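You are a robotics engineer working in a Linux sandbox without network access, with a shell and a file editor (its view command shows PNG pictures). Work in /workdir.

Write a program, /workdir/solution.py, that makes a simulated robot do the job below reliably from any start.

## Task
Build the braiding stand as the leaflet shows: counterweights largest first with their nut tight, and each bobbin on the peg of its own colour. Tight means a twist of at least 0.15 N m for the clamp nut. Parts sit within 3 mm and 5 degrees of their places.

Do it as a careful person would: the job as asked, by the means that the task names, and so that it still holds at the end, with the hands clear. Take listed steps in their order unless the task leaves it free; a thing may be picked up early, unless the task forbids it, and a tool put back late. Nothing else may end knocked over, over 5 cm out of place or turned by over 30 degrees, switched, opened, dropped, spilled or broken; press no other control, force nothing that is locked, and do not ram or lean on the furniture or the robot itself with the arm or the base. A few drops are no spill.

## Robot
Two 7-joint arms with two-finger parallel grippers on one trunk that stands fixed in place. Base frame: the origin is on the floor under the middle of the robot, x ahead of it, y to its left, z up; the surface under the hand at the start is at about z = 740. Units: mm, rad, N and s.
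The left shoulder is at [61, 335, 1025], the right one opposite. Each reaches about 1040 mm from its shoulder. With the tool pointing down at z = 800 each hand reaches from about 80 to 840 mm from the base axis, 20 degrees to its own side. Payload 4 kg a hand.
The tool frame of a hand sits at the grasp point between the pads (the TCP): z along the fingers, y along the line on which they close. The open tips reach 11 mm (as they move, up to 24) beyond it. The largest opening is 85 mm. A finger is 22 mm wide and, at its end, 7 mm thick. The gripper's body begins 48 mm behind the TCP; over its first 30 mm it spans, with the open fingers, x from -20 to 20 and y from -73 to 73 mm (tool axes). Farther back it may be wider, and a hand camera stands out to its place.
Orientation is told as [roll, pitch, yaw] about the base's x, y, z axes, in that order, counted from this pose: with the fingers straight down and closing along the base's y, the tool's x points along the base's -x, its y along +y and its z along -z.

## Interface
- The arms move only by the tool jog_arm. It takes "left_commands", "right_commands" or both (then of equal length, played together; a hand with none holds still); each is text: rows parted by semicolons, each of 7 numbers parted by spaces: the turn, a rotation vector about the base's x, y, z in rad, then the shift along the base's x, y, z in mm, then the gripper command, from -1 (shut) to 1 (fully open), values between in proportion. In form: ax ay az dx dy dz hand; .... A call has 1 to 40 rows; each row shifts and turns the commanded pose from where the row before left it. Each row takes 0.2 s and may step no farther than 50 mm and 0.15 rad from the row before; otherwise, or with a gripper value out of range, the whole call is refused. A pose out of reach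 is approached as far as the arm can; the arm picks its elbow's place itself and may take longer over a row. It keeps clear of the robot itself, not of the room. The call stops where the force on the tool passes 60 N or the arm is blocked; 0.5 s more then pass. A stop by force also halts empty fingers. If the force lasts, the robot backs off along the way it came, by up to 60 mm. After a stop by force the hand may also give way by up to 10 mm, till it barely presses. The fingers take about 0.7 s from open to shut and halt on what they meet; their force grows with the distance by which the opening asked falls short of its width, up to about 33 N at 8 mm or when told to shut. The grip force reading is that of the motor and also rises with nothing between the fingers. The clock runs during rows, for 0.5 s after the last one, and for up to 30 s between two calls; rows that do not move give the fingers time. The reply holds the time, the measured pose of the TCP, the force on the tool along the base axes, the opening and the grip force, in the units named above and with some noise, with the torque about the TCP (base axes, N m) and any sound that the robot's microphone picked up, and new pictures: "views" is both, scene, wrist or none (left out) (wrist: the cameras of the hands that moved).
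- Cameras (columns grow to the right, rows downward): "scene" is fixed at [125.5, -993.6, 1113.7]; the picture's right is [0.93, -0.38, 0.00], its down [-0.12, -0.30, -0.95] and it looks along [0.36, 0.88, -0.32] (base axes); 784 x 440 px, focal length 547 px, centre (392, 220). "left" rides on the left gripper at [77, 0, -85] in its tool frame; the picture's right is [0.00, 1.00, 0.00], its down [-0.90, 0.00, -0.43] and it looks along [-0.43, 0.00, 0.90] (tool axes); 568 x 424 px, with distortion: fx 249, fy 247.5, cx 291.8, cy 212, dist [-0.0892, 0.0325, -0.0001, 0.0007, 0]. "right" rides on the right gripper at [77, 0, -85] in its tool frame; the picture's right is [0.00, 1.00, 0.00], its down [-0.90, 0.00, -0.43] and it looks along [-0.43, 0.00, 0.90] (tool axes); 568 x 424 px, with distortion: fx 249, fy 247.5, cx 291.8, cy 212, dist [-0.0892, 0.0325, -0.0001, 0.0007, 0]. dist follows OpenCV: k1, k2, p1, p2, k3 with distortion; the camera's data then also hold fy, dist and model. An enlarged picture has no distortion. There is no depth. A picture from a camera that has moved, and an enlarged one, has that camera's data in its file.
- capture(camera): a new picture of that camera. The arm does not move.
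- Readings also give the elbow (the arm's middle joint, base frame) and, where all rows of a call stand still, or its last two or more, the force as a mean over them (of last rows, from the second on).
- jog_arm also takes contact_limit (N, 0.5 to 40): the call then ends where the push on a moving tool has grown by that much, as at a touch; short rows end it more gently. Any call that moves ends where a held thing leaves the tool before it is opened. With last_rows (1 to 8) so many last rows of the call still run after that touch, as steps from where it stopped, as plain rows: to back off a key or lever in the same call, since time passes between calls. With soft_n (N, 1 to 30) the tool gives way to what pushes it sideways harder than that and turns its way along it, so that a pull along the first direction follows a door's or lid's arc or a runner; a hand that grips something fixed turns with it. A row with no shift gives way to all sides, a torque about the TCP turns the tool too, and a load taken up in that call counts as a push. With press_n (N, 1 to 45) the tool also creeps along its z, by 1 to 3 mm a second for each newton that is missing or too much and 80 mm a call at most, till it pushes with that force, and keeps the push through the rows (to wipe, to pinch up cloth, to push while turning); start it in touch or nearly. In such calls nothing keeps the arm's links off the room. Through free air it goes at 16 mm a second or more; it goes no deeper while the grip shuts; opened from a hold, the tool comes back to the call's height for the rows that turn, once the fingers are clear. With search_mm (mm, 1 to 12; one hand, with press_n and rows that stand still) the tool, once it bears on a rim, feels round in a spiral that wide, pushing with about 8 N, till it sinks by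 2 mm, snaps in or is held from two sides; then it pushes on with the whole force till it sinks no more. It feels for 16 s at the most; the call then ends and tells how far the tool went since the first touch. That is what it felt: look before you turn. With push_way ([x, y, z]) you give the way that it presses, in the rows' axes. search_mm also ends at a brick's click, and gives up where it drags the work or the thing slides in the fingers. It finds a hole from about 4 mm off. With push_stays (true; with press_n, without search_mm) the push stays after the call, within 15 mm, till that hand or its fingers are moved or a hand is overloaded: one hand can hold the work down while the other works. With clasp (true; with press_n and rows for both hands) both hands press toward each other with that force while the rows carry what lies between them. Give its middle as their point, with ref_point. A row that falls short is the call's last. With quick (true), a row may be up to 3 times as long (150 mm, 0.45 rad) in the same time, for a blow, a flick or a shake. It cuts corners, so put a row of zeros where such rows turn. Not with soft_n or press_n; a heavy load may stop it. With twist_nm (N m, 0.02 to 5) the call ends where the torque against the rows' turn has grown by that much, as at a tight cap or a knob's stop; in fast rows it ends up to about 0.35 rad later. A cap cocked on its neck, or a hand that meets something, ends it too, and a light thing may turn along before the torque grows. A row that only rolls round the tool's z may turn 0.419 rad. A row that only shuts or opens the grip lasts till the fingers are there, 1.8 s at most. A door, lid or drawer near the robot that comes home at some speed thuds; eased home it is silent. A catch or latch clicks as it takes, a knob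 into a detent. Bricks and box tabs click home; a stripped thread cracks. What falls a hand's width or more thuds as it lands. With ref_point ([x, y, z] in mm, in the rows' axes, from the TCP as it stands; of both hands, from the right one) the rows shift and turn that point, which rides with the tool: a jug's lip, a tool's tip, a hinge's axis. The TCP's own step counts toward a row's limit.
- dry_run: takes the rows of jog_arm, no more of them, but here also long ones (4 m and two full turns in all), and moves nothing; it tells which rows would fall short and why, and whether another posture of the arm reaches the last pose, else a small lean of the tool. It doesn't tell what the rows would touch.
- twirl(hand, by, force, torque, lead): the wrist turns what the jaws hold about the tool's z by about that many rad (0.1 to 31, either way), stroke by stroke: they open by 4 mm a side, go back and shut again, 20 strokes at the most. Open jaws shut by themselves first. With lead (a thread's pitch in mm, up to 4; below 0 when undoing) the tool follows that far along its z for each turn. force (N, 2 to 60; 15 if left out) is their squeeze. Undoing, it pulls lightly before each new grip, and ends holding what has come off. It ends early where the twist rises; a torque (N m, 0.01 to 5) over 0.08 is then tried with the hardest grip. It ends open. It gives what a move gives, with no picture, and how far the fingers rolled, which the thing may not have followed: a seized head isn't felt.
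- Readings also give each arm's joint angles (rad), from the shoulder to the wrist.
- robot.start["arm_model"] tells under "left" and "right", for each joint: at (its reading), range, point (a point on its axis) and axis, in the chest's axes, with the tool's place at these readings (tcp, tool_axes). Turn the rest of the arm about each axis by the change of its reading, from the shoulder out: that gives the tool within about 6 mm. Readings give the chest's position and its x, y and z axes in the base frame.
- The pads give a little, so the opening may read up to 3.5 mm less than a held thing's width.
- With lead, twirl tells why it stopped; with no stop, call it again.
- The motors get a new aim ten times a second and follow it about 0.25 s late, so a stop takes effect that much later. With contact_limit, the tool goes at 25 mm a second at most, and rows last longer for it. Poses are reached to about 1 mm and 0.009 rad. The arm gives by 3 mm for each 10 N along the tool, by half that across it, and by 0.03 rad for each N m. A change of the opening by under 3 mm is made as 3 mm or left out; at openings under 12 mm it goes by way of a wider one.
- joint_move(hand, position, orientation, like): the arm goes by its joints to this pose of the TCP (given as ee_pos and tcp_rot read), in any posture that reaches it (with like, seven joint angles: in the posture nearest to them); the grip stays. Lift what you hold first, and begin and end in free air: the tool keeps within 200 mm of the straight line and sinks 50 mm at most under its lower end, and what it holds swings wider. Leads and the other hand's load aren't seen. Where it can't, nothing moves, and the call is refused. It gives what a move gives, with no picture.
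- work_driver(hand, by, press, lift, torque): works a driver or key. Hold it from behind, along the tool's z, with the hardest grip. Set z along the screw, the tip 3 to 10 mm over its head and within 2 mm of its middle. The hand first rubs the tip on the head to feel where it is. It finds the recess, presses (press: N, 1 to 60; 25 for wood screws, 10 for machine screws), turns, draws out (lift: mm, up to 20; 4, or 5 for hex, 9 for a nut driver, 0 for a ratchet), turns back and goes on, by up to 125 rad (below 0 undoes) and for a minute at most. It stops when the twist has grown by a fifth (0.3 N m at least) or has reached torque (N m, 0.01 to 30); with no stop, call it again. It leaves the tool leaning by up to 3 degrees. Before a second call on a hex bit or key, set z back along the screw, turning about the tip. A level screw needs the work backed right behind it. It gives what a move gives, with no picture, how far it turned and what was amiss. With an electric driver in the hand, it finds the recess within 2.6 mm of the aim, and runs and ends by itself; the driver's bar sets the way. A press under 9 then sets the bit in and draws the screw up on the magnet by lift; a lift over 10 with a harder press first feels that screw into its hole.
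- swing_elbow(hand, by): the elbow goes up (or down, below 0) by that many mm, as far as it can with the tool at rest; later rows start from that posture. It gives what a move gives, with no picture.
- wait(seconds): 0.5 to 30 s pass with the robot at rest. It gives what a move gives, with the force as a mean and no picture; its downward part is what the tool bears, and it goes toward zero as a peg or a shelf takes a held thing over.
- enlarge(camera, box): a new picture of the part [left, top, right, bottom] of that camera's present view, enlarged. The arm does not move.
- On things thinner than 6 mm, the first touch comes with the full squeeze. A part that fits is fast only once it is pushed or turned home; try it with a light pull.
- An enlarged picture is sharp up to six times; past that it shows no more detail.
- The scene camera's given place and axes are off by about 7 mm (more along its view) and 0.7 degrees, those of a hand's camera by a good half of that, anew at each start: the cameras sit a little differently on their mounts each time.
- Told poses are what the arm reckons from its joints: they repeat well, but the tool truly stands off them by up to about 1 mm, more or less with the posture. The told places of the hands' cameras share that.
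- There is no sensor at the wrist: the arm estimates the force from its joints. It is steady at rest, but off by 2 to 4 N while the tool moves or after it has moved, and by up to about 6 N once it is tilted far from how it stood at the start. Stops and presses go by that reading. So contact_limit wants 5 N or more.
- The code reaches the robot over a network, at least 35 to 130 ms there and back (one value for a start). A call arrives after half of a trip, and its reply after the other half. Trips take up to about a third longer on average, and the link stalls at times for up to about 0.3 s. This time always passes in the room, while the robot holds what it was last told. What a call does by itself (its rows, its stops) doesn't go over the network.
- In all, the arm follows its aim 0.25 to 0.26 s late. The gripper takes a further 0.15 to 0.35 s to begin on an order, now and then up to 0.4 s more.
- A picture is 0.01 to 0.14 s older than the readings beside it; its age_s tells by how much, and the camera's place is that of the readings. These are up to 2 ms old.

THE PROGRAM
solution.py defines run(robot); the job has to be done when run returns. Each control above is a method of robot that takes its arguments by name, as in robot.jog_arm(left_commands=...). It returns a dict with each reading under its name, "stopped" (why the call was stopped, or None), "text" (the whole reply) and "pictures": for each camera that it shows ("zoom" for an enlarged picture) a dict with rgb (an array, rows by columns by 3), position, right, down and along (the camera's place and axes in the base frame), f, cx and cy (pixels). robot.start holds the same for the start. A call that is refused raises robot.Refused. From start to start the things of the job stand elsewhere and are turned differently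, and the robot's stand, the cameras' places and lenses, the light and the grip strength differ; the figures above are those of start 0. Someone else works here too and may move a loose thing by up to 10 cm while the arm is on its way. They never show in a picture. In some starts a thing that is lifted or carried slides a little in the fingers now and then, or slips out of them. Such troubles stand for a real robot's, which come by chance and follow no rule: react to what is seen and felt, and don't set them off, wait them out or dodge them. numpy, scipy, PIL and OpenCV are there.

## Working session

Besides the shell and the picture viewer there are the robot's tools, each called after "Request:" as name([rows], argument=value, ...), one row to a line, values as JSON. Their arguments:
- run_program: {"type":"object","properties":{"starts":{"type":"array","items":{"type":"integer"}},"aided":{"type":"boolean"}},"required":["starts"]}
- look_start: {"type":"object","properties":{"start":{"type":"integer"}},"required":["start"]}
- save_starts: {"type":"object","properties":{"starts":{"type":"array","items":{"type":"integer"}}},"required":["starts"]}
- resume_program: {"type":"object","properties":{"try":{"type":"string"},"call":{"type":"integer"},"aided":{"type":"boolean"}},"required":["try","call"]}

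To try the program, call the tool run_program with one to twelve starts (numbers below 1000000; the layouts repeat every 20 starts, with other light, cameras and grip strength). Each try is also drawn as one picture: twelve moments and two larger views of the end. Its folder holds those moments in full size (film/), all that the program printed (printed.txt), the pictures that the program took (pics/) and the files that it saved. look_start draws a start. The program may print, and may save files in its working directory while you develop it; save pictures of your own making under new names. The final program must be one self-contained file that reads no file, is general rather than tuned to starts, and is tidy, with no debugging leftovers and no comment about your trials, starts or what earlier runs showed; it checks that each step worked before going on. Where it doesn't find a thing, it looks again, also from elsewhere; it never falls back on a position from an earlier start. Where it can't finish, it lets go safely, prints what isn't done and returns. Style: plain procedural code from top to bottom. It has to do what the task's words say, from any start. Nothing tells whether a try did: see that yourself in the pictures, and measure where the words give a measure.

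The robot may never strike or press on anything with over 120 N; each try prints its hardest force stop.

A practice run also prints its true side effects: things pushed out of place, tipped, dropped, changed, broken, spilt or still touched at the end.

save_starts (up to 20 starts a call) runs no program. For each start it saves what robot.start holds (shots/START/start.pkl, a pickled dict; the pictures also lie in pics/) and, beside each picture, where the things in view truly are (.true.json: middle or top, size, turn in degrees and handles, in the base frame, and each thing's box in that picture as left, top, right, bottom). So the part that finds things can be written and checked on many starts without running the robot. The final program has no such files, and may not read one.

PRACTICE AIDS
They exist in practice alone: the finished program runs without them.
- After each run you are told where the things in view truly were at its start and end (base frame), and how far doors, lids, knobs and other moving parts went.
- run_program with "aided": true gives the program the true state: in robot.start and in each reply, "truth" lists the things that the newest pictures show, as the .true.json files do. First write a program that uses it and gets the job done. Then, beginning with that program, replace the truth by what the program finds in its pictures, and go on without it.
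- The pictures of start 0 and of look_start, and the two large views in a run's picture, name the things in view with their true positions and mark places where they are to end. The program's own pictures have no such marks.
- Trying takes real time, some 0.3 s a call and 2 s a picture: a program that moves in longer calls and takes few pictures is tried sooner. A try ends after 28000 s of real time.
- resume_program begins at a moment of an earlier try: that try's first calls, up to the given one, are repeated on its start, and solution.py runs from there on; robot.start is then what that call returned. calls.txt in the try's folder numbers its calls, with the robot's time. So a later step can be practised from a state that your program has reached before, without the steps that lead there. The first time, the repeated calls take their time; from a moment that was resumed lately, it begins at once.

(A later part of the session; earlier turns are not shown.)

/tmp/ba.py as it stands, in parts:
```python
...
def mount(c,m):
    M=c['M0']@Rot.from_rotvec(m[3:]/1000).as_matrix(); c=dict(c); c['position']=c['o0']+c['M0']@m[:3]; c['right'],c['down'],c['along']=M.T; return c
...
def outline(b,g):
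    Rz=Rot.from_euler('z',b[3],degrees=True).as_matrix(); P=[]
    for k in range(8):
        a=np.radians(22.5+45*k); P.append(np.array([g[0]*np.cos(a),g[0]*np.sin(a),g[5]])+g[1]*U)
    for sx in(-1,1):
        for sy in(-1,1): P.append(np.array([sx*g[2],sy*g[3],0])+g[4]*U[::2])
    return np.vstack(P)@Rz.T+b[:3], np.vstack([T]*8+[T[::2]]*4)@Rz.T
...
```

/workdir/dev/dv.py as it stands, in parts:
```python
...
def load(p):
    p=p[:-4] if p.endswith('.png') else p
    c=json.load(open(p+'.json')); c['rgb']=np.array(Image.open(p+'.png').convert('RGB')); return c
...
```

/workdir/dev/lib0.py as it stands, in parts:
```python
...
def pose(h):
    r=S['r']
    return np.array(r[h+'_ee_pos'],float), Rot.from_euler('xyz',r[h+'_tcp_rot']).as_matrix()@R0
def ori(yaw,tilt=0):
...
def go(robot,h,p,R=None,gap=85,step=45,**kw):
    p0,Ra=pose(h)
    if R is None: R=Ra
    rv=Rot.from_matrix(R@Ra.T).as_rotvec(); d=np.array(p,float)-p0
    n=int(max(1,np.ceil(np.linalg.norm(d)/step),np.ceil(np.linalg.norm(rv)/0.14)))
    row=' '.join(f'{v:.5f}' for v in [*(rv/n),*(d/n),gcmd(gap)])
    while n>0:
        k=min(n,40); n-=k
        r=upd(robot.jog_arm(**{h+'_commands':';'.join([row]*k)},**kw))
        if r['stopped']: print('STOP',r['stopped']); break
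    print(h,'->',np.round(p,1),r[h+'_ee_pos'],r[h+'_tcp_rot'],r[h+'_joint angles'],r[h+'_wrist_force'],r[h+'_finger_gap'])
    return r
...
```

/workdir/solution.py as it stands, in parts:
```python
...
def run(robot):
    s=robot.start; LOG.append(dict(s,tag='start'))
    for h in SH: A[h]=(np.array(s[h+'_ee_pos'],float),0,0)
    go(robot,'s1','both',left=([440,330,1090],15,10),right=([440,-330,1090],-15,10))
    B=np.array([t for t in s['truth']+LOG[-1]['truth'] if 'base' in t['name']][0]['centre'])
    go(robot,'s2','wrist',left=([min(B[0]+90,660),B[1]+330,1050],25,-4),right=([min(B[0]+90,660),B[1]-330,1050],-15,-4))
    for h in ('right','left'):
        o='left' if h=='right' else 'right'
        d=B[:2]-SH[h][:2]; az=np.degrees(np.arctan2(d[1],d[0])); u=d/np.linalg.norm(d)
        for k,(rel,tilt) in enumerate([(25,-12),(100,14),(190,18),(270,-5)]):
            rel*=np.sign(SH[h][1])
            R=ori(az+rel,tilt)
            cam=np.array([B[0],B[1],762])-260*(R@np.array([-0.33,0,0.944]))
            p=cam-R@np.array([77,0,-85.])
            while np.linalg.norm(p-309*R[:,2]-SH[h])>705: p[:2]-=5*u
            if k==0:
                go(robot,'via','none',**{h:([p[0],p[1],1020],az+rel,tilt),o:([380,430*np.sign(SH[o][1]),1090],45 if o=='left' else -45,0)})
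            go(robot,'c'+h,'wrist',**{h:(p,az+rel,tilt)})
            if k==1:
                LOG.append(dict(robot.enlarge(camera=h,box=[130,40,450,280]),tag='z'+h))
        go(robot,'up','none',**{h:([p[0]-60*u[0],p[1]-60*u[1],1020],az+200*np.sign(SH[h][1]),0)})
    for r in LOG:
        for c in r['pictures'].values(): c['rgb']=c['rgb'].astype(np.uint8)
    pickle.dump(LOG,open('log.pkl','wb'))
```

View /tmp/a.png

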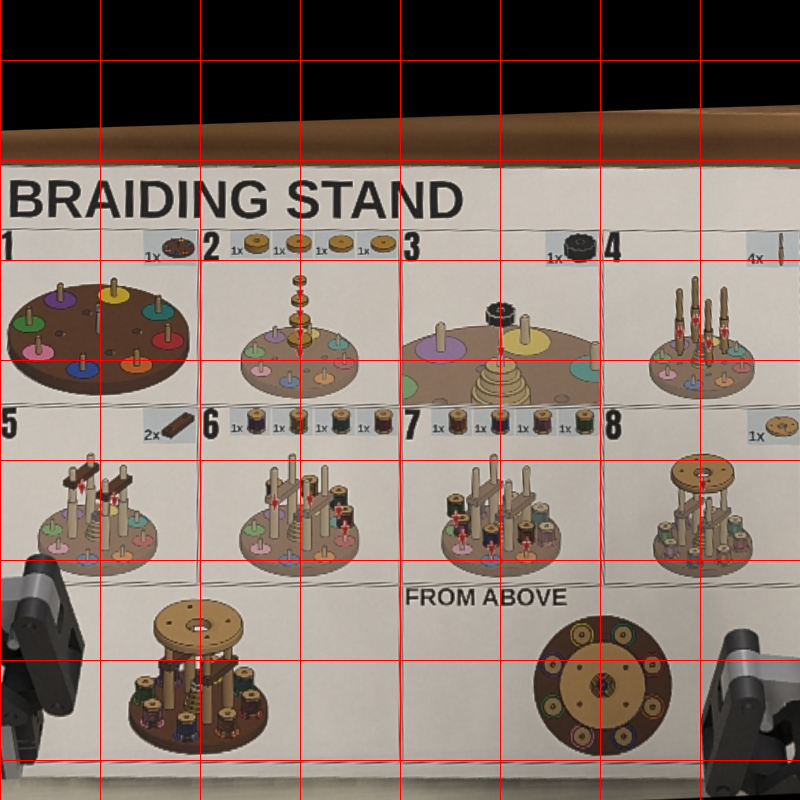

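```bash
cd /workdir
cat > dev/p1_const.py <<'E'
"""Builds the braiding stand: weights, nut, legs, rails, bobbins and top, in the leaflet's order."""
import cv2
import numpy as np
from scipy.optimize import least_squares
from scipy.spatial.transform import Rotation

# ---------------------------------------------------------------- measures (mm and degrees)
UP = np.array([0.0, 0.0, 1.0])
SIDE = {"left": 1, "right": -1}
OTHER = {"left": "right", "right": "left"}
TOOL_DOWN = np.diag([-1.0, 1.0, -1.0])
CAMERA_AT = np.array([77.0, 0.0, -84.5])
CAMERA_AXES = np.array([[0, 1, 0], [-0.9026, 0, -0.4305], [-0.4305, 0, 0.9026]]).T
WRIST_BACK = 309.5
UPPER_ARM, FOREARM = 420.8, 314.4

BASE_RADIUS, BASE_HEIGHT = 125.0, 24.0
PEG_CIRCLE, PEG_HEIGHT, PATCH_RADIUS = 98.0, 26.0, 22.5
ROD_HEIGHT = 47.5
LEG_PLACES = [(33.0, 42.0), (33.0, -42.0), (-33.0, 42.0), (-33.0, -42.0)]
TENON, LEG_SHOULDER, RACK_PITCH, RACK_HEIGHT = 12.0, 100.0, 54.0, 17.0
WEIGHTS = ["largest weight", "large weight", "small weight", "smallest weight"]
RADIUS = {"largest weight": 26.0, "large weight": 22.0, "small weight": 18.0, "smallest weight": 14.0,
          "nut": 13.0, "leg": 10.0, "rail": 13.0, "bobbin": 18.0, "top": 75.0}
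HEIGHT = {**dict.fromkeys(WEIGHTS, 9.0), "nut": 16.0, "leg": 180.0, "rail": 14.0, "bobbin": 38.0, "top": 18.0}

# Colours as log(red / green), log(blue / green) against the table top; the patches in their order round the base.
PATCHES = {"yellow": (0.11, -0.91), "purple": (0.32, 0.66), "green": (-0.55, -0.48), "pink": (0.39, 0.28),
           "blue": (-0.33, 0.60), "orange": (0.47, -0.48), "red": (0.89, 0.17), "teal": (-0.82, 0.08)}
THREADS = dict(PATCHES)
BOBBIN_ORDER = ["purple", "yellow", "teal", "red", "orange", "blue", "pink", "green"]

LEAFLET_LEAN, LEAFLET_HALF_WIDTH, LEAFLET_LENGTH = 62.0, 210.0, 297.0
LEAFLET_DRAWINGS = [(100, 28, 20), (-101, 38, 27), (151, 110, 13), (50, 110, 13), (-50, 110, 13), (-151, 110, 13),
                    (151, 211, 22), (50, 200, 13), (-50, 192, 12), (-151, 197, 12)]
LEAFLET_BLANKS = [(185, 35, 15), (152, 35, 10), (48, 35, 10), (0, 30, 15), (-48, 30, 10), (-152, 38, 10),
                  (-188, 38, 15), (100, 112, 10), (0, 112, 10), (-100, 112, 10), (195, 112, 7), (-195, 112, 7),
                  (100, 72, 0), (-101, 80, 0), (92, 225, 6), (-108, 228, 8), (-130, 278, 10)]

# What is known at present: the arms, the things on the table and the parts that are built in.
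ARM = {}
WORLD = {}


class Trouble(Exception):
    """A step did not work; the text says what was seen or felt."""


# ---------------------------------------------------------------- geometry
def turn_z(degrees):
    c, s = np.cos(np.radians(degrees)), np.sin(np.radians(degrees))
    return np.array([[c, -s, 0], [s, c, 0], [0, 0, 1]])


def turn_y(degrees):
    c, s = np.cos(np.radians(degrees)), np.sin(np.radians(degrees))
    return np.array([[c, 0, s], [0, 1, 0], [-s, 0, c]])


def tool_axes(yaw, tilt):
    """The tool pointing down, tilted about its closing line, then turned about the vertical."""
    return turn_z(yaw) @ turn_y(tilt) @ TOOL_DOWN


def wrap(degrees, period=360.0):
    return (degrees + period / 2) % period - period / 2


def bearing(vector):
    return np.degrees(np.arctan2(vector[1], vector[0]))


def heading(degrees):
    return turn_z(degrees)[:, 0]


def apart(a, b):
    return float(np.hypot(a[0] - b[0], a[1] - b[1]))


def ramp(values, zero, one):
    return np.clip((values - zero) / (one - zero), 0, 1)


def circle(centre, radius, count, first=0.0, last=360.0):
    """Points and tangents of a level circle or arc, counter-clockwise from above."""
    a = np.radians(first + (last - first) * (np.arange(count) + 0.5) / count)
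    points = np.asarray(centre, float) + radius * np.c_[np.cos(a), np.sin(a), 0 * a]
    return points, np.c_[-np.sin(a), np.cos(a), 0 * a]


def segment(start, end, count):
    share = (np.arange(count)[:, None] + 0.5) / count
    way = np.asarray(end, float) - start
    return start + share * way, np.tile(way / np.linalg.norm(way), (count, 1))


def joined(outlines):
    return np.vstack([o[0] for o in outlines]), np.vstack([o[1] for o in outlines])


def on_base(x, y, z=0.0):
    """A place given in the base's own axes, from the middle of its upper face."""
    return WORLD["base"][:3] + turn_z(WORLD["base"][3]) @ np.array([x, y, z])


def peg_place(colour):
    return PEG_CIRCLE * heading(22.5 + 45 * list(PATCHES).index(colour))[:2]


def tip_reach(gap):
    """How far the finger tips reach beyond the TCP at this opening."""
    return np.sqrt(57.5 ** 2 - (gap / 2 - 5.5) ** 2) - 33.0


def hand_blocks(gap):
    """The hand as blocks in the tool frame, each a pair of level rectangles (x0, x1, y0, y1, z)."""
    h, t = gap / 2, tip_reach(gap)
    finger = [((-11, 11, h, h + 7.5, t), (-11, 11, h, h + 7.5, t - 38)),
              ((-8, 8, h + 7, h + 12, t - 6), (-10, 10, h + 7, h + 16, t - 40)),
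              ((-14, 14, h + 2, h + 31, t - 44), (-14, 14, 30, 68, -88)),
              ((-20, 20, h + 1, h + 15, t - 44), (-20, 20, 7, 20, -80))]
    mirrored = [tuple((x0, x1, -y1, -y0, z) for x0, x1, y0, y1, z in block) for block in finger]
    return finger + mirrored + [((-22, 22, -32, 32, -66), (-36, 36, -36, 36, -94))]


def block_points(block, spacing):
    near, far = np.array(block, float)
    points = []
    for share in np.linspace(0, 1, 2 + int(abs(far[4] - near[4]) / spacing)):
        x0, x1, y0, y1, z = near + share * (far - near)
        xs = np.linspace(x0, x1, 2 + int((x1 - x0) / spacing))
        ys = np.linspace(y0, y1, 2 + int((y1 - y0) / spacing))
        points += [(x, y, z) for x in xs for y in ys if x in (xs[0], xs[-1]) or y in (ys[0], ys[-1])]
    return np.array(points)


E
cat > dev/p2_vision.py <<'E'
# ---------------------------------------------------------------- pictures
def measured_tool(reply, hand):
    turned = Rotation.from_euler("xyz", reply[hand + "_tcp_rot"]).as_matrix()
    return np.array(reply[hand + "_ee_pos"], float), turned @ TOOL_DOWN


def mounted(view, mount):
    """The view with its camera at this offset (mm and mrad) from the nominal mount."""
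    position, axes = view["tool"]
    turned = Rotation.from_rotvec(np.asarray(mount[3:]) / 1000).as_matrix()
    return {**view, "origin": position + axes @ (CAMERA_AT + mount[:3]), "axes": axes @ turned @ CAMERA_AXES}


def project(view, points):
    local = (np.asarray(points, float) - view["origin"]) @ view["axes"]
    depth = np.maximum(local[..., 2], 1.0)
    x, y = np.clip(local[..., 0] / depth, -3, 3), np.clip(local[..., 1] / depth, -3, 3)
    k1, k2, p1, p2, k3 = view["dist"]
    r2 = x * x + y * y
    scale = 1 + r2 * (k1 + r2 * (k2 + r2 * k3))
    u = x * scale + 2 * p1 * x * y + p2 * (r2 + 2 * x * x)
    v = y * scale + p1 * (r2 + 2 * y * y) + 2 * p2 * x * y
    return np.stack([view["cx"] - 0.5 + view["f"] * u, view["cy"] - 0.5 + view["fy"] * v], -1)


def sample(image, pixels, how=cv2.INTER_LINEAR):
    pixels = np.asarray(pixels, np.float32)
    grid = pixels.reshape(-1, pixels.shape[-2], 2)
    return cv2.remap(image, grid[..., 0], grid[..., 1], how).reshape(pixels.shape[:-1] + image.shape[2:])


def hide(view, points, margin=2):
    """Marks the part of the picture that the hull of these points covers."""
    hull = cv2.convexHull(np.round(project(view, points)).clip(-5000, 5000).astype(np.int32))
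    cv2.fillConvexPoly(view["free"], hull, 0.0)
    cv2.polylines(view["free"], [hull], True, 0.0, 2 * margin + 1)


def make_view(reply, hand, picture):
    """A hand camera's picture with its geometry and the part of it that the fingers leave free."""
    view = {"hand": hand, "tool": measured_tool(reply, hand), "f": picture["f"], "fy": picture.get("fy", picture["f"]),
            "cx": picture["cx"], "cy": picture["cy"], "dist": picture.get("dist", [0.0] * 5),
            "image": cv2.GaussianBlur(np.asarray(picture["rgb"], np.float32), (0, 0), 0.7)}
    view = mounted(view, ARM[hand]["mount"])
    view["free"] = np.zeros(view["image"].shape[:2], np.float32)
    view["free"][3:-3, 3:-3] = 1
    position, axes = view["tool"]
    for block in hand_blocks(reply[hand + "_finger_gap"]):
        hide(view, position + block_points(block, 25) @ axes.T, 3 if ARM[hand]["calibrated"] else 14)
    return view


def tint(view):
    """Per pixel: log red over green, log blue over green and log green, all against the table top."""
    if "tint" not in view:
        logs = np.log(view["image"] + 8)
        tints = np.dstack([logs[..., 0] - logs[..., 1], logs[..., 2] - logs[..., 1], logs[..., 1]])
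        seen = tints[::3, ::3][view["free"][::3, ::3] > 0]
        pale = seen[(abs(seen[:, 0] - 0.04) < 0.13) & (seen[:, 1] > -0.24) & (seen[:, 1] < 0) & (seen[:, 2] > 4.6)]
        arm = ARM[view["hand"]]
        if len(pale) > 0.12 * len(seen) or "white" not in arm:
            pale = pale if len(pale) > 50 else seen
            arm["white"] = np.median(pale[pale[:, 2] >= np.percentile(pale[:, 2], 45)], 0)
        view["tint"] = (tints - arm["white"]).astype(np.float32)
    return view["tint"]


def material(view, name):
    """How much each pixel looks like this material, from 0 to 1."""
    if name not in view:
        r, b, v = np.moveaxis(tint(view), 2, 0)
        if name == "table":
            share = ramp(abs(r), 0.10, 0.06) * ramp(b, -0.14, -0.08) * ramp(b, 0.07, 0.04) * ramp(v, -0.75, -0.55)
        elif name == "wood":
            share = (ramp(r, 0.03, 0.09) * ramp(r, 0.34, 0.27) * ramp(b, -0.05, -0.11) * ramp(b, -0.55, -0.42)
                     * ramp(v, -0.95, -0.7))
        elif name == "brass":
            glare = ramp(b, -0.05, -0.14) * ramp(r, 0.07, 0.03) * ramp(v, -0.1, 0.0)
            share = np.maximum(ramp(b + 0.3 * r, -0.24, -0.36) * ramp(r, 0.38, 0.3) * ramp(r, -0.2, -0.1), glare)
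        elif name == "walnut":
            share = (ramp(r, 0.07, 0.14) * ramp(r, 0.5, 0.4) * ramp(b, -0.32, -0.22) * ramp(b, 0.12, 0.04)
                     * ramp(v, -0.4, -0.55))
        elif name == "slate":
            share = ramp(r, 0.05, 0.0) * ramp(r, -0.25, -0.15) * ramp(b - r, 0.04, 0.09) * ramp(v, -0.2, -0.35)
        elif name == "black":
            share = ramp(v, -0.6, -0.85) * ramp(abs(r), 0.16, 0.1) * ramp(abs(b - 0.06), 0.26, 0.18)
        else:
            share = ramp(np.hypot(r - PATCHES[name][0], b - PATCHES[name][1]), 0.33, 0.2)
        view[name] = (share * view["free"]).astype(np.float32)
    return view[name]


def share_at(view, name, points):
    """The share of the material among those of the points that are in sight, and how many of them are."""
    pixels = project(view, points)
    seen = sample(view["free"], pixels).sum(-1)
    return sample(material(view, name), pixels).sum(-1) / np.maximum(seen, 1), seen / pixels.shape[-2]


def edges_near(view, outline, span):
    """Looks across an outline for the nearest strong edge: its pixels, the normals, and which are usable."""
    points, tangents = outline[:2]
    pixels = project(view, points)
    along = project(view, points + 0.05 * tangents) - pixels
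    along /= np.maximum(np.linalg.norm(along, axis=1), 1e-9)[:, None]
    normals = np.c_[-along[:, 1], along[:, 0]]
    steps = np.arange(-span - 1, span + 1.01, 0.5)
    lines = pixels[:, None] + steps[None, :, None] * normals[:, None]
    colours = sample(view["image"], lines, cv2.INTER_CUBIC)
    change = colours[:, 2:] - colours[:, :-2]
    slope = np.linalg.norm(change, axis=2)
    if len(outline) > 2:
        sense = outline[2]
        slope = np.where(sense.any(1)[:, None], np.einsum("nkc,nc->nk", change, sense), slope)
    before, here, after = slope[:, :-2], slope[:, 1:-1], slope[:, 2:]
    merit = here * ((here >= before) & (here >= after)) * (1 - 0.5 * (steps[2:-2] / span) ** 2)
    rows, best = np.arange(len(points)), merit.argmax(1)
    a, b, c = before[rows, best], here[rows, best], after[rows, best]
    found = pixels + (steps[best + 2] + 0.25 * (a - c) / np.minimum(a - 2 * b + c, -1e-3))[:, None] * normals
    in_sight = sample(view["free"], pixels) > 0.99
    return found, normals, in_sight & (merit[rows, best] > 4) & (sample(view["free"], found) > 0.99), in_sight


def fit_outline(views, outline, guess, spread, spans, placed=None):
    """Fits the numbers of outline(numbers, view) to the edges in the views, held loosely to the guess.

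    Returns the numbers, the share of the outline in sight that lies on an edge, and the share in sight."""
    guess, spread = np.array(guess, float), np.array(spread, float)
    placed = placed or (lambda numbers, view: view)
    numbers = guess.copy()

    def misses(trial):
        return np.concatenate([((project(placed(trial, view), outline(trial, view)[0]) - found) * normals).sum(1)[ok]
                               for view, (found, normals, ok, _) in zip(views, seen)])

    for span in spans:
        seen = [edges_near(placed(numbers, view), outline(numbers, view), span) for view in views]
        numbers = least_squares(lambda trial: np.r_[misses(trial), 0.5 * (trial - guess) / spread], numbers,
                                loss="cauchy", f_scale=max(0.4, span / 5), max_nfev=25).x
    in_sight = np.concatenate([s[3] for s in seen])
    on_edge = (abs(misses(numbers)) < max(0.9, spans[-1] / 3)).sum()
    return numbers, on_edge / max(in_sight.sum(), 1), in_sight.mean()


# ---------------------------------------------------------------- finding things
GRID = 2.0
GRID_X, GRID_Y = np.arange(120.0, 980.0, GRID), np.arange(-780.0, 860.0, GRID)


def plan_pixels(view, height):
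    """Where the cells of a level grid at this height over the table lie in the picture."""
    if ("plan", height) not in view:
        x, y = np.meshgrid(GRID_X, GRID_Y, indexing="ij")
        cells = np.dstack([x, y, np.full_like(x, WORLD["table"] + height)])
        pixels = project(view, cells).astype(np.float32)
        rays = cells - view["origin"]
        pixels[np.linalg.norm(rays, axis=2) > np.minimum(-2.0 * rays[..., 2], 750)] = -10
        view["plan", height] = pixels
    return view["plan", height]


def plan_share(view, name, height, stencil, least_seen=0.6):
    """At each cell: the share of a material under a stencil laid there."""
    pixels, stencil = plan_pixels(view, height), stencil.astype(np.float32) / stencil.sum()
    seen = cv2.filter2D(sample(view["free"], pixels), -1, stencil, borderType=cv2.BORDER_CONSTANT)
    share = cv2.filter2D(sample(material(view, name), pixels), -1, stencil, borderType=cv2.BORDER_CONSTANT)
    return share / np.maximum(seen, least_seen)


def ring(inner, outer):
    steps = GRID * np.arange(-int(outer / GRID), int(outer / GRID) + 1)
    radius = np.hypot(steps[:, None], steps[None, :])
    return (radius >= inner) & (radius <= outer)


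def bar(half_length, half_width, yaw, border=0.0):
    """A stencil of a rectangle, or of the border round it."""
    cells = int(np.hypot(half_length + border, half_width + border) / GRID) + 1
    x, y = np.meshgrid(*[GRID * np.arange(-cells, cells + 1)] * 2, indexing="ij")
    c, s = heading(yaw)[:2]
    outside = np.maximum(abs(c * x + s * y) - half_length, abs(c * y - s * x) - half_width)
    return (outside > 0) & (outside <= border) if border else outside <= 0


def peaks(score, least, spacing, most=12):
    score, found = score.copy(), []
    while len(found) < most and score.max() > least:
        i, j = np.unravel_index(score.argmax(), score.shape)
        found.append((np.array([GRID_X[i], GRID_Y[j], WORLD["table"]]), float(score[i, j]), (i, j)))
        cv2.circle(score, (int(j), int(i)), int(spacing / GRID), 0.0, -1)
    return found


def base_outline(pose, colours=tuple(PATCHES), holes=tuple(LEG_PLACES)):
    parts = [circle([*peg_place(colour), 0.3], PATCH_RADIUS, 36) for colour in colours]
    points, tangents = joined(parts + [circle([*place, 0.0], 6.0, 16) for place in holes])
    axes = turn_z(pose[3])
    return pose[:3] + points @ axes.T, tangents @ axes.T


def find_base(views):
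    """The base's pose from its ring of coloured patches, or None."""
    deck, spots = WORLD["table"] + BASE_HEIGHT, []
    for view in views:
        for colour in PATCHES:
            score = plan_share(view, colour, BASE_HEIGHT, ring(0, 21), 0.8)
            spots += [(colour, place[:2]) for place, _, _ in peaks(score, 0.3, 40, 3)]
    best, best_count = None, 2
    for colour, place in spots:
        for yaw in np.arange(0, 360, 3.0):
            axes = turn_z(yaw)[:2, :2]
            middle = place - axes @ peg_place(colour)
            misses = [(c, apart(middle + axes @ peg_place(c), p)) for c, p in spots]
            count = sum(max([1 - miss / 30 for c, miss in misses if c == name and miss < 20], default=0)
                        for name in PATCHES)
            if count > best_count:
                best, best_count = np.array([*middle, deck, wrap(yaw)]), count
    return best


def leaflet_points(pose, places):
    """Places on the leaflet (across, up the sheet) for poses (x, y, yaw) of the middle of its lower edge."""
    pose, places, lean = np.asarray(pose, float)[..., None, :], np.asarray(places, float), np.radians(LEAFLET_LEAN)
    back, across, yaw = places[:, 1] * np.cos(lean), places[:, 0], np.radians(pose[..., 2])
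    x = pose[..., 0] + back * np.cos(yaw) - across * np.sin(yaw)
    y = pose[..., 1] + back * np.sin(yaw) + across * np.cos(yaw)
    return np.stack([x, y, np.broadcast_to(WORLD["table"] + 3 + places[:, 1] * np.sin(lean), x.shape)], -1)


def find_leaflet(views):
    """The leaflet's pose from the pattern of its drawings and blanks, or None."""
    def spots(discs):
        return [(u + r * du, v + r * dv) for u, v, r in discs for du, dv in ((1, 0), (-1, 0), (0, 1), (0, -1))]

    def scores(poses):
        sums = np.zeros((2, 2, len(poses)))
        for view in views:
            r, b, v = np.moveaxis(tint(view), 2, 0)
            paper = ramp(v, -0.6, -0.4) * ramp(abs(r), 0.1, 0.05) * ramp(b, -0.05, 0.0) * view["free"]
            ink = ramp(r, 0.04, 0.1) * ramp(v, -0.1, -0.3) * view["free"]
            for row, (image, discs) in enumerate(((ink, LEAFLET_DRAWINGS), (paper, LEAFLET_BLANKS))):
                pixels = project(view, leaflet_points(poses, spots(discs)))
                sums[row] += [sample(image.astype(np.float32), pixels).sum(1), sample(view["free"], pixels).sum(1)]
        return np.prod(sums[:, 0] / (sums[:, 1] + 12), axis=0)

    best, score = WORLD["base"][[0, 1, 3]] * [1, 1, 0] + [230, 0, 0], 0
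    for reach, step in (([130, 240, 36], [10, 15, 6]), ([12, 15, 6], [3, 3, 1.5])):
        axes = [centre + np.arange(-r, r + 0.1, s) for centre, r, s in zip(best, reach, step)]
        poses = np.stack(np.meshgrid(*axes), -1).reshape(-1, 3)
        merit = scores(poses)
        best, score = poses[merit.argmax()], merit.max()
    return best if score > 0.25 else None


def hide_leaflet(view):
    if WORLD["leaflet"] is not None:
        corners = [(s * LEAFLET_HALF_WIDTH, v) for s in (-1, 1) for v in np.linspace(0, LEAFLET_LENGTH, 12)]
        points = leaflet_points(WORLD["leaflet"], corners)
        points = points[(points - view["origin"]) @ view["axes"][:, 2] > 30]
        if len(points) > 2:
            hide(view, points, 0)


def thread_votes(view, foot):
    """How much of each thread colour shows on the side of a bobbin that stands here."""
    toward = bearing(view["origin"] - foot)
    side = np.vstack([circle(foot + z * UP, 16.5, 9, toward - 50, toward + 50)[0] for z in range(7, 30, 3)])
    rays = view["origin"] - side
    at_flange = side + rays * ((foot[2] + 33 - side[:, 2]) / rays[:, 2])[:, None]
    side = side[np.linalg.norm(at_flange[:, :2] - foot[:2], axis=1) > 19]
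    if len(side) == 0:
        return np.zeros(len(THREADS))
    pixels = project(view, side)
    tints, free = sample(tint(view), pixels)[:, :2], sample(view["free"], pixels)
    misses = np.linalg.norm(tints[:, None] - np.array(list(THREADS.values())), axis=2)
    nearest = (misses == misses.min(1, keepdims=True)) * ramp(misses, 0.45, 0.25)
    return (nearest * free[:, None]).sum(0) * min(1.0, 250 / np.linalg.norm(view["origin"] - foot)) ** 2


def find_round_parts(view):
    found = []
    for kind in WEIGHTS:
        r, h = RADIUS[kind], HEIGHT[kind] - 2
        score = plan_share(view, "brass", h, ring(r - 7, r - 1)) * plan_share(view, "brass", h, ring(5, r))
        score *= (1 - plan_share(view, "brass", h, ring(r + 2, r + 6))) ** 2
        score *= ramp(plan_share(view, "table", h, ring(r + 5, r + 13)), 0.15, 0.6)
        found += [{"kind": kind, "at": at, "score": s} for at, s, _ in peaks(score, 0.4, 40, 4)]
    h = HEIGHT["nut"] - 3
    score = plan_share(view, "black", h, ring(0, 11)) * ramp(plan_share(view, "table", h, ring(19, 28)), 0.2, 0.7)
    found += [{"kind": "nut", "at": at, "score": s} for at, s, _ in peaks(score, 0.55, 40, 2)]
    h = HEIGHT["top"]
    score = plan_share(view, "wood", h, ring(26, 72)) * (1 - plan_share(view, "wood", h, ring(82, 95)))
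    score *= 1 - 0.7 * plan_share(view, "wood", h, ring(0, 16))
    found += [{"kind": "top", "at": at, "score": s} for at, s, _ in peaks(score, 0.55, 100, 1)]
    h = HEIGHT["bobbin"]
    light = sample(tint(view)[..., 2].copy(), plan_pixels(view, h))
    hole, face = [cv2.filter2D(light, -1, (k / k.sum()).astype(np.float32)) for k in (ring(0, 2.9), ring(7, 15))]
    score = plan_share(view, "wood", h, ring(7, 15), 0.9) * ramp(face - hole, 0.1, 0.7)
    score *= (1 - plan_share(view, "wood", h, ring(22, 30))) * ramp(plan_share(view, "table", h, ring(22, 34)), 0, 0.3)
    found += [{"kind": "bobbin", "at": at, "score": s, "votes": thread_votes(view, at)}
              for at, s, _ in peaks(score, 0.4, 30)]
    return found


def find_bars(view):
    found = []
    for kind, name, height, length, width, least in (("rail", "walnut", 11.0, 47, 13, 0.55),
                                                     ("rack", "slate", RACK_HEIGHT - 3, 108, 26, 0.3)):
        if material(view, name).sum() < 50:
            continue
        yaws = np.arange(0, 180, 10.0)
        score = np.array([plan_share(view, name, height, bar(length - 1, width - 1, yaw), 0.8)
                          * plan_share(view, "table", height, bar(length + 5, width + 5, yaw, 10)) ** 0.5 for yaw in yaws])
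        found += [{"kind": kind, "at": at, "yaw": yaws[score[:, i, j].argmax()], "score": s}
                  for at, s, (i, j) in peaks(np.nan_to_num(score).max(0), least, length + 5, 3)]
    return found


def find_parts(view):
    """The loose parts that a wide picture shows on the table, best first."""
    view = {key: value for key, value in view.items() if key in VIEW_KEYS}
    view["free"] = view["free"].copy()
    hide_leaflet(view)
    found = []
    for part in sorted(find_round_parts(view) + find_bars(view), key=lambda part: -part["score"]):
        if apart(part["at"], WORLD["base"]) > BASE_RADIUS + 5 and all(apart(part["at"], o["at"]) > 22 for o in found):
            found.append(part)
    return found


VIEW_KEYS = ("hand", "tool", "f", "fy", "cx", "cy", "dist", "image", "origin", "axes", "free", "tint")


E
sed -i 's/    return share \/ np.maximum(seen, least_seen)/    return np.clip(share \/ np.maximum(seen, least_seen), 0, 1)/; s/np.nan_to_num(score).max(0)/score.max(0)/' dev/p2_vision.py
cat > dev/tdet.py <<'E'
import pickle,glob,sys,time
exec(open('dev/p1_const.py').read()+open('dev/p2_vision.py').read())
from PIL import Image
np.set_printoptions(precision=2,suppress=True,linewidth=200)
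TH=[]
for f in sorted(glob.glob('runs/007_start*/log.pkl')):
    L=pickle.load(open(f,'rb'))
    th=list({(t['name'],tuple(t['centre'])):t for r in L for t in r.get('truth',[])}.values())
    for h in SIDE: ARM[h]={'mount':np.zeros(6),'calibrated':False}
    WORLD.update(table=740.,leaflet=None)
    vs=[make_view(r,h,r['pictures'][h]) for r in L if r['tag'] in('s1','s2') for h in SIDE]
    t0=time.time(); b=find_base(vs[:2]); t1=time.time(); WORLD['base']=b
    cs=[make_view(r,h,r['pictures'][h]) for r in L for h in SIDE if r['tag']=='c'+h]
    lf=find_leaflet(vs+cs[:1]+cs[4:5]); WORLD['leaflet']=lf; t2=time.time()
    tb=[t for t in th if 'base' in t['name']][0]
    print(f[5:16],'base err',b[:2]-tb['centre'][:2],wrap(b[3]-tb['yaw']-90),'leaflet',lf is not None and lf-[b[0],b[1],0],'t %.1f %.1f'%(t1-t0,t2-t1))
    parts=[]
    for v in vs:
        for p in find_parts(v):
            o=[o for o in parts if apart(o['at'],p['at'])<20]
            if o:
                o[0]['n'].append(p['kind'][:7]*(p['kind']!=o[0]['kind'])+'%.1f'%p['score'])
                if 'votes' in p and 'votes' in o[0]: o[0]['votes']=o[0]['votes']+p['votes']
            else: p['n']=['%.1f'%p['score']]; parts.append(p)
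    out=[]
    for p in sorted(parts,key=lambda p:p['kind']):
        d=min(apart(t['centre'],p['at']) for t in th)
        k=p['kind'].replace(' weight','')
        if 'votes' in p: o=np.argsort(-p['votes']); k=list(THREADS)[o[0]]+'%d/%d'%(p['votes'][o[0]],p['votes'][o[1]])
        out.append(k+':'+','.join(p['n'])+(' e%d'%d if 4<d<20 else '')+(' ?%d,%d'%tuple(p['at'][:2]) if d>=20 and p['kind'] not in('nut','top','bobbin','rack') else ''))
    print('  ',len(parts),' | '.join(out),'t %.1f'%((time.time()-t2)/4))
E
python3 dev/tdet.py
```

```text
007_start20 base err [-8.5  -1.54] 0.0 leaflet [230.   90.    4.5] t 1.4 1.1
   33 blue13/0:1.0 | pink10/5:1.0 | teal6/0:1.0,1.0 | yellow30/0:0.9,1.0 e7 | orange15/0:0.9 | red35/3:0.9,1.0,1.0 | green33/0:0.8,0.9,1.0 | pink24/0:0.8,1.0 | large:0.9,0.9 e10 | largest:0.9,0.9 e9 | nut:0.8 | nut:0.6 | nut:1.0 | nut:0.8 | nut:0.8 | nut:0.6 | rack:0.8 | rack:0.7 | rack:0.6 | rack:0.7 | rack:0.7 | rack:0.6 | rack:0.6 | rack:0.4 | rack:0.3 | rack:0.6 | rack:0.6 | rack:0.6 | rail:0.9,0.9 e9 | rail:0.9,0.9 e8 | small:1.0 e9 | smallest:0.9,1.0 e9 | top:1.0,1.0 t 4.1
007_start21 base err [ 0.38 -5.71] 1.0 leaflet [204.   54.   -1.5] t 1.3 1.2
   31 teal2/0:1.0 e4 | pink0/0:1.0 | green19/0:1.0,1.0 e4 | pink2/2:1.0 | purple21/14:1.0,1.0 | red12/0:1.0 e5 | yellow5/3:0.9 e7 | orange12/0:0.9,0.9 | large:0.9,1.0 e8 | largest:1.0 e6 | nut:1.0 | nut:0.9 | nut:1.0 | nut:0.8 | nut:0.7 | nut:0.6 | rack:0.8 | rack:0.7 | rack:0.6 | rack:0.7,0.7 | rack:0.6,0.6 | rack:0.6 | rack:0.6 | rack:0.4 | rack:0.4 | rack:0.6 | rail:0.9 e7 | rail:0.9 e7 | small:0.9,smalles0.8 e6 | smallest:0.9 e5 | top:1.0,1.0 t 4.3
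007_start22 base err [  0.5  -11.54] -2.0 leaflet [254. -45.  -6.] t 1.3 1.2
   28 pink0/0:1.0 | blue20/1:1.0,1.0 | purple30/14:1.0,1.0,1.0 e10 | teal7/0:1.0 e8 | green28/0:1.0,1.0 e7 | orange17/0:1.0,1.0 | yellow34/0:0.8,0.9 e9 | red21/1:0.7,1.0 e19 | red6/0:0.7 e5 | large:0.9,0.9 | largest:0.9 | nut:1.0 | nut:0.9 | rack:0.8 | rack:0.6 | rack:0.6 | rack:0.7 | rack:0.7,0.6 | rack:0.6 | rack:0.6 | rack:0.4 | rack:0.6 | rack:0.6 | rail:0.9,0.9 | rail:0.9 | small:0.9 | smallest:0.9,0.9 | top:0.6,1.0 t 4.1
007_start23 base err [-1.5   0.54] 1.0 leaflet [256. -72.  -9.] t 1.7 1.3
   30 yellow0/0:1.0 e7 | pink24/0:1.0,1.0 | blue38/1:1.0,0.9,1.0 | green19/0:1.0,1.0 e8 | purple9/6:1.0,1.0 e6 | red31/1:1.0,0.8,1.0 e10 | orange16/0:1.0,0.9 | orange3/2:1.0 e10 | orange0/0:0.4 | large:0.9 e6 | largest:0.9,1.0 e5 | nut:0.7 | nut:1.0,0.7 | nut:0.8 | nut:0.7 | rack:0.7 | rack:0.7 | rack:0.6 | rack:0.7 | rack:0.6 | rack:0.6,0.6 | rack:0.5 | rack:0.4 | rack:0.6 | rack:0.6 | rail:0.9,0.9 e8 | rail:0.8,0.8 e4 | small:0.8 | smallest:0.8 e6 | top:0.7,0.9 t 4.1
007_start24 base err [ 5.62 -7.71] 1.0 leaflet [277.   84.    1.5] t 1.0 0.9
   30 blue3/1:1.0 | yellow0/0:1.0,1.0 | pink35/0:1.0,1.0 | green35/0:1.0,1.0,1.0 e7 | purple26/11:1.0,1.0 | orange9/0:1.0,1.0 | red12/1:1.0 e6 | yellow34/0:0.9,1.0 | large:0.9,1.0 e5 | largest:0.9 e6 | nut:0.7,0.9 | nut:0.6 | nut:1.0,0.9 | nut:0.8 | nut:0.8 | rack:0.8 | rack:0.6,0.7 | rack:0.6 | rack:0.6,0.7 | rack:0.6 | rack:0.6 | rack:0.4 | rack:0.3 | rack:0.6 | rack:0.6 | rail:0.9,0.9 | rail:0.9,0.9 e5 | small:0.9 e6 | smallest:0.9 e4 | top:0.9,1.0 t 4.0
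007_start25 base err [-7.14  0.36] -1.0 leaflet [213. -42.   0.] t 1.1 1.1
   29 pink3/0:1.0 | pink9/6:1.0 e4 | yellow0/0:1.0 e4 | teal20/0:1.0,1.0 e5 | pink34/0:1.0,1.0 | green15/0:1.0 e7 | yellow20/4:1.0,1.0 e7 | orange10/0:1.0 | large:0.9,0.9 e5 | largest:0.9 e6 | nut:1.0 | nut:0.8 | nut:1.0,1.0 | nut:0.8 | rack:0.8 | rack:0.7 | rack:0.6 | rack:0.6 | rack:0.6,0.7 | rack:0.6,0.6 | rack:0.7 | rack:0.5 | rack:0.4 | rack:0.6 | rail:0.9,0.9 e8 | rail:0.9 e5 | small:0.9 e7 | smallest:0.9,0.9 e10 | top:1.0,1.0 t 4.2
007_start26 base err [-3.71  6.38] 0.0 leaflet [260. -75.   0.] t 1.3 1.0
   33 yellow0/0:1.0 | purple19/8:1.0,1.0 e4 | pink0/0:1.0 | orange12/0:0.9 | pink3/0:0.9 | yellow0/0:0.8,0.8 e4 | yellow16/5:0.8,1.0 e4 | red22/2:0.5,1.0 e6 | large:0.9 e7 | largest:0.8,1.0,1.0 e10 | nut:0.7 | nut:0.7 | nut:0.9 | nut:0.8 | nut:0.7 | nut:0.6 | nut:0.7 | rack:0.8 | rack:0.6 | rack:0.6 | rack:0.7 | rack:0.6 | rack:0.6 | rack:0.6 | rack:0.4 | rack:0.7 | rack:0.6 | rack:0.6 | rail:0.9,0.9 e7 | rail:0.8 e8 | small:0.8,0.9 e10 | smallest:0.8,0.9 e7 | top:1.0,1.0 t 4.1
007_start27 base err [-0.54 -2.5 ] 0.0 leaflet [227.  120.   -1.5] t 1.0 1.0
   31 pink4/0:1.0 | pink12/0:1.0 | yellow0/0:1.0 | teal17/0:1.0,1.0 | green17/0:1.0,1.0 | red18/3:1.0,1.0 e4 | yellow8/2:0.9 | orange35/0:0.9,0.9 | large:0.9 e5 | largest:0.8,1.0 e6 | nut:0.8 | nut:1.0 | nut:0.7 | nut:0.8 | rack:0.6 | rack:0.6 | rack:0.6 | rack:0.7 | rack:0.6 | rack:0.6,0.6 | rack:0.6 | rack:0.4 | rack:0.3 | rack:0.7 | rack:0.6 | rail:1.0,0.9 e6 | rail:0.8 e5 | small:0.8 e6 | smallest:0.8 e5 | top:0.9,1.0 | top:0.9 t 4.3
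007_start28 base err [3.5  2.46] 0.0 leaflet [233. 120.  -9.] t 1.4 1.1
   33 yellow0/0:1.0 e4 | green1/0:1.0 e4 | pink23/12:1.0,1.0 | red19/1:1.0,0.9 e5 | yellow17/1:1.0,0.7 | orange17/0:1.0,1.0 e5 | pink33/0:0.9,1.0 | teal4/0:0.9 e4 | large:0.8,0.9 | largest:0.9,0.9 | nut:1.0,1.0 | nut:0.9 | nut:0.8 | nut:0.6 | nut:0.7 | rack:0.7 | rack:0.7 | rack:0.6 | rack:0.7 | rack:0.7 | rack:0.7,0.6 | rack:0.6 | rack:0.4 | rack:0.3 | rack:0.7 | rack:0.7 | rail:0.8 | rail:0.8 e5 | rail:0.6 ?774,126 | small:0.8 e5 | smallest:0.8 | top:0.8,1.0 | top:0.6 t 3.7
007_start29 base err [ 0.5  -1.46] -1.0 leaflet [226.  138.   -7.5] t 0.9 0.8
   30 yellow0/0:1.0 | blue8/1:1.0 | yellow0/0:1.0 | pink0/0:1.0 | purple10/5:1.0 | pink33/0:1.0,1.0 | yellow34/0:1.0,1.0 e5 | green15/0:1.0 | large:1.0,1.0 | largest:0.9,0.9 | nut:0.8 | nut:0.6 | nut:0.9 | nut:0.6 | rack:0.6 | rack:0.6 | rack:0.6 | rack:0.7 | rack:0.6 | rack:0.6 | rack:0.6 | rack:0.4 | rack:0.7 | rack:0.6 | rack:0.6 | rail:1.0,0.9 e4 | rail:0.9,0.9 | small:0.9,0.9 | smallest:0.8,0.9,0.9 e4 | top:0.9,1.0 t 4.4
007_start30 base err [1.04 1.83] 0.0 leaflet [233.   18.   -4.5] t 1.3 1.3
   31 teal5/0:1.0,0.7 | blue22/2:1.0,1.0 | pink36/0:1.0,1.0 | purple9/6:1.0,1.0 | pink5/3:1.0,0.9 | orange2/0:1.0 | green28/0:1.0,1.0 e4 | yellow23/1:1.0,0.7 | large:0.9,0.9 e5 | largest:0.9 e9 | nut:0.8 | nut:0.7 | nut:1.0,1.0 | nut:1.0 | nut:0.7 | nut:0.6 | rack:0.6 | rack:0.6 | rack:0.6,0.6 | rack:0.7 | rack:0.7,0.6 | rack:0.5 | rack:0.5 | rack:0.4 | rack:0.7 | rack:0.6 | rail:0.9,0.8 e6 | rail:0.9 e7 | small:0.9,1.0 e7 | smallest:0.9,0.9 e8 | top:0.9,1.0 t 3.9
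007_start31 base err [2.83 2.96] -2.0 leaflet [214. -33.   3.] t 1.1 0.9
   31 orange6/0:1.0,1.0 | pink15/0:1.0 e5 | blue7/1:1.0 e5 | green10/0:1.0 e4 | orange5/0:1.0,1.0 | yellow21/1:1.0,1.0 e5 | pink20/14:0.9,1.0 | teal8/0:0.9,1.0 e4 | pink0/0:0.5 | largest:0.9,0.9 e7 | nut:0.8 | nut:0.7 | nut:1.0,0.7 | nut:0.8 | nut:0.6 | rack:0.7 | rack:0.6 | rack:0.5 | rack:0.6,0.6 | rack:0.6 | rack:0.5 | rack:0.6 | rack:0.4 | rack:0.4 | rack:0.6 | rack:0.6 | rail:0.9 e4 | rail:0.8 | small:0.9 e4 | smallest:0.6,large w1.0 e19 | top:0.9,1.0 t 4.6
```

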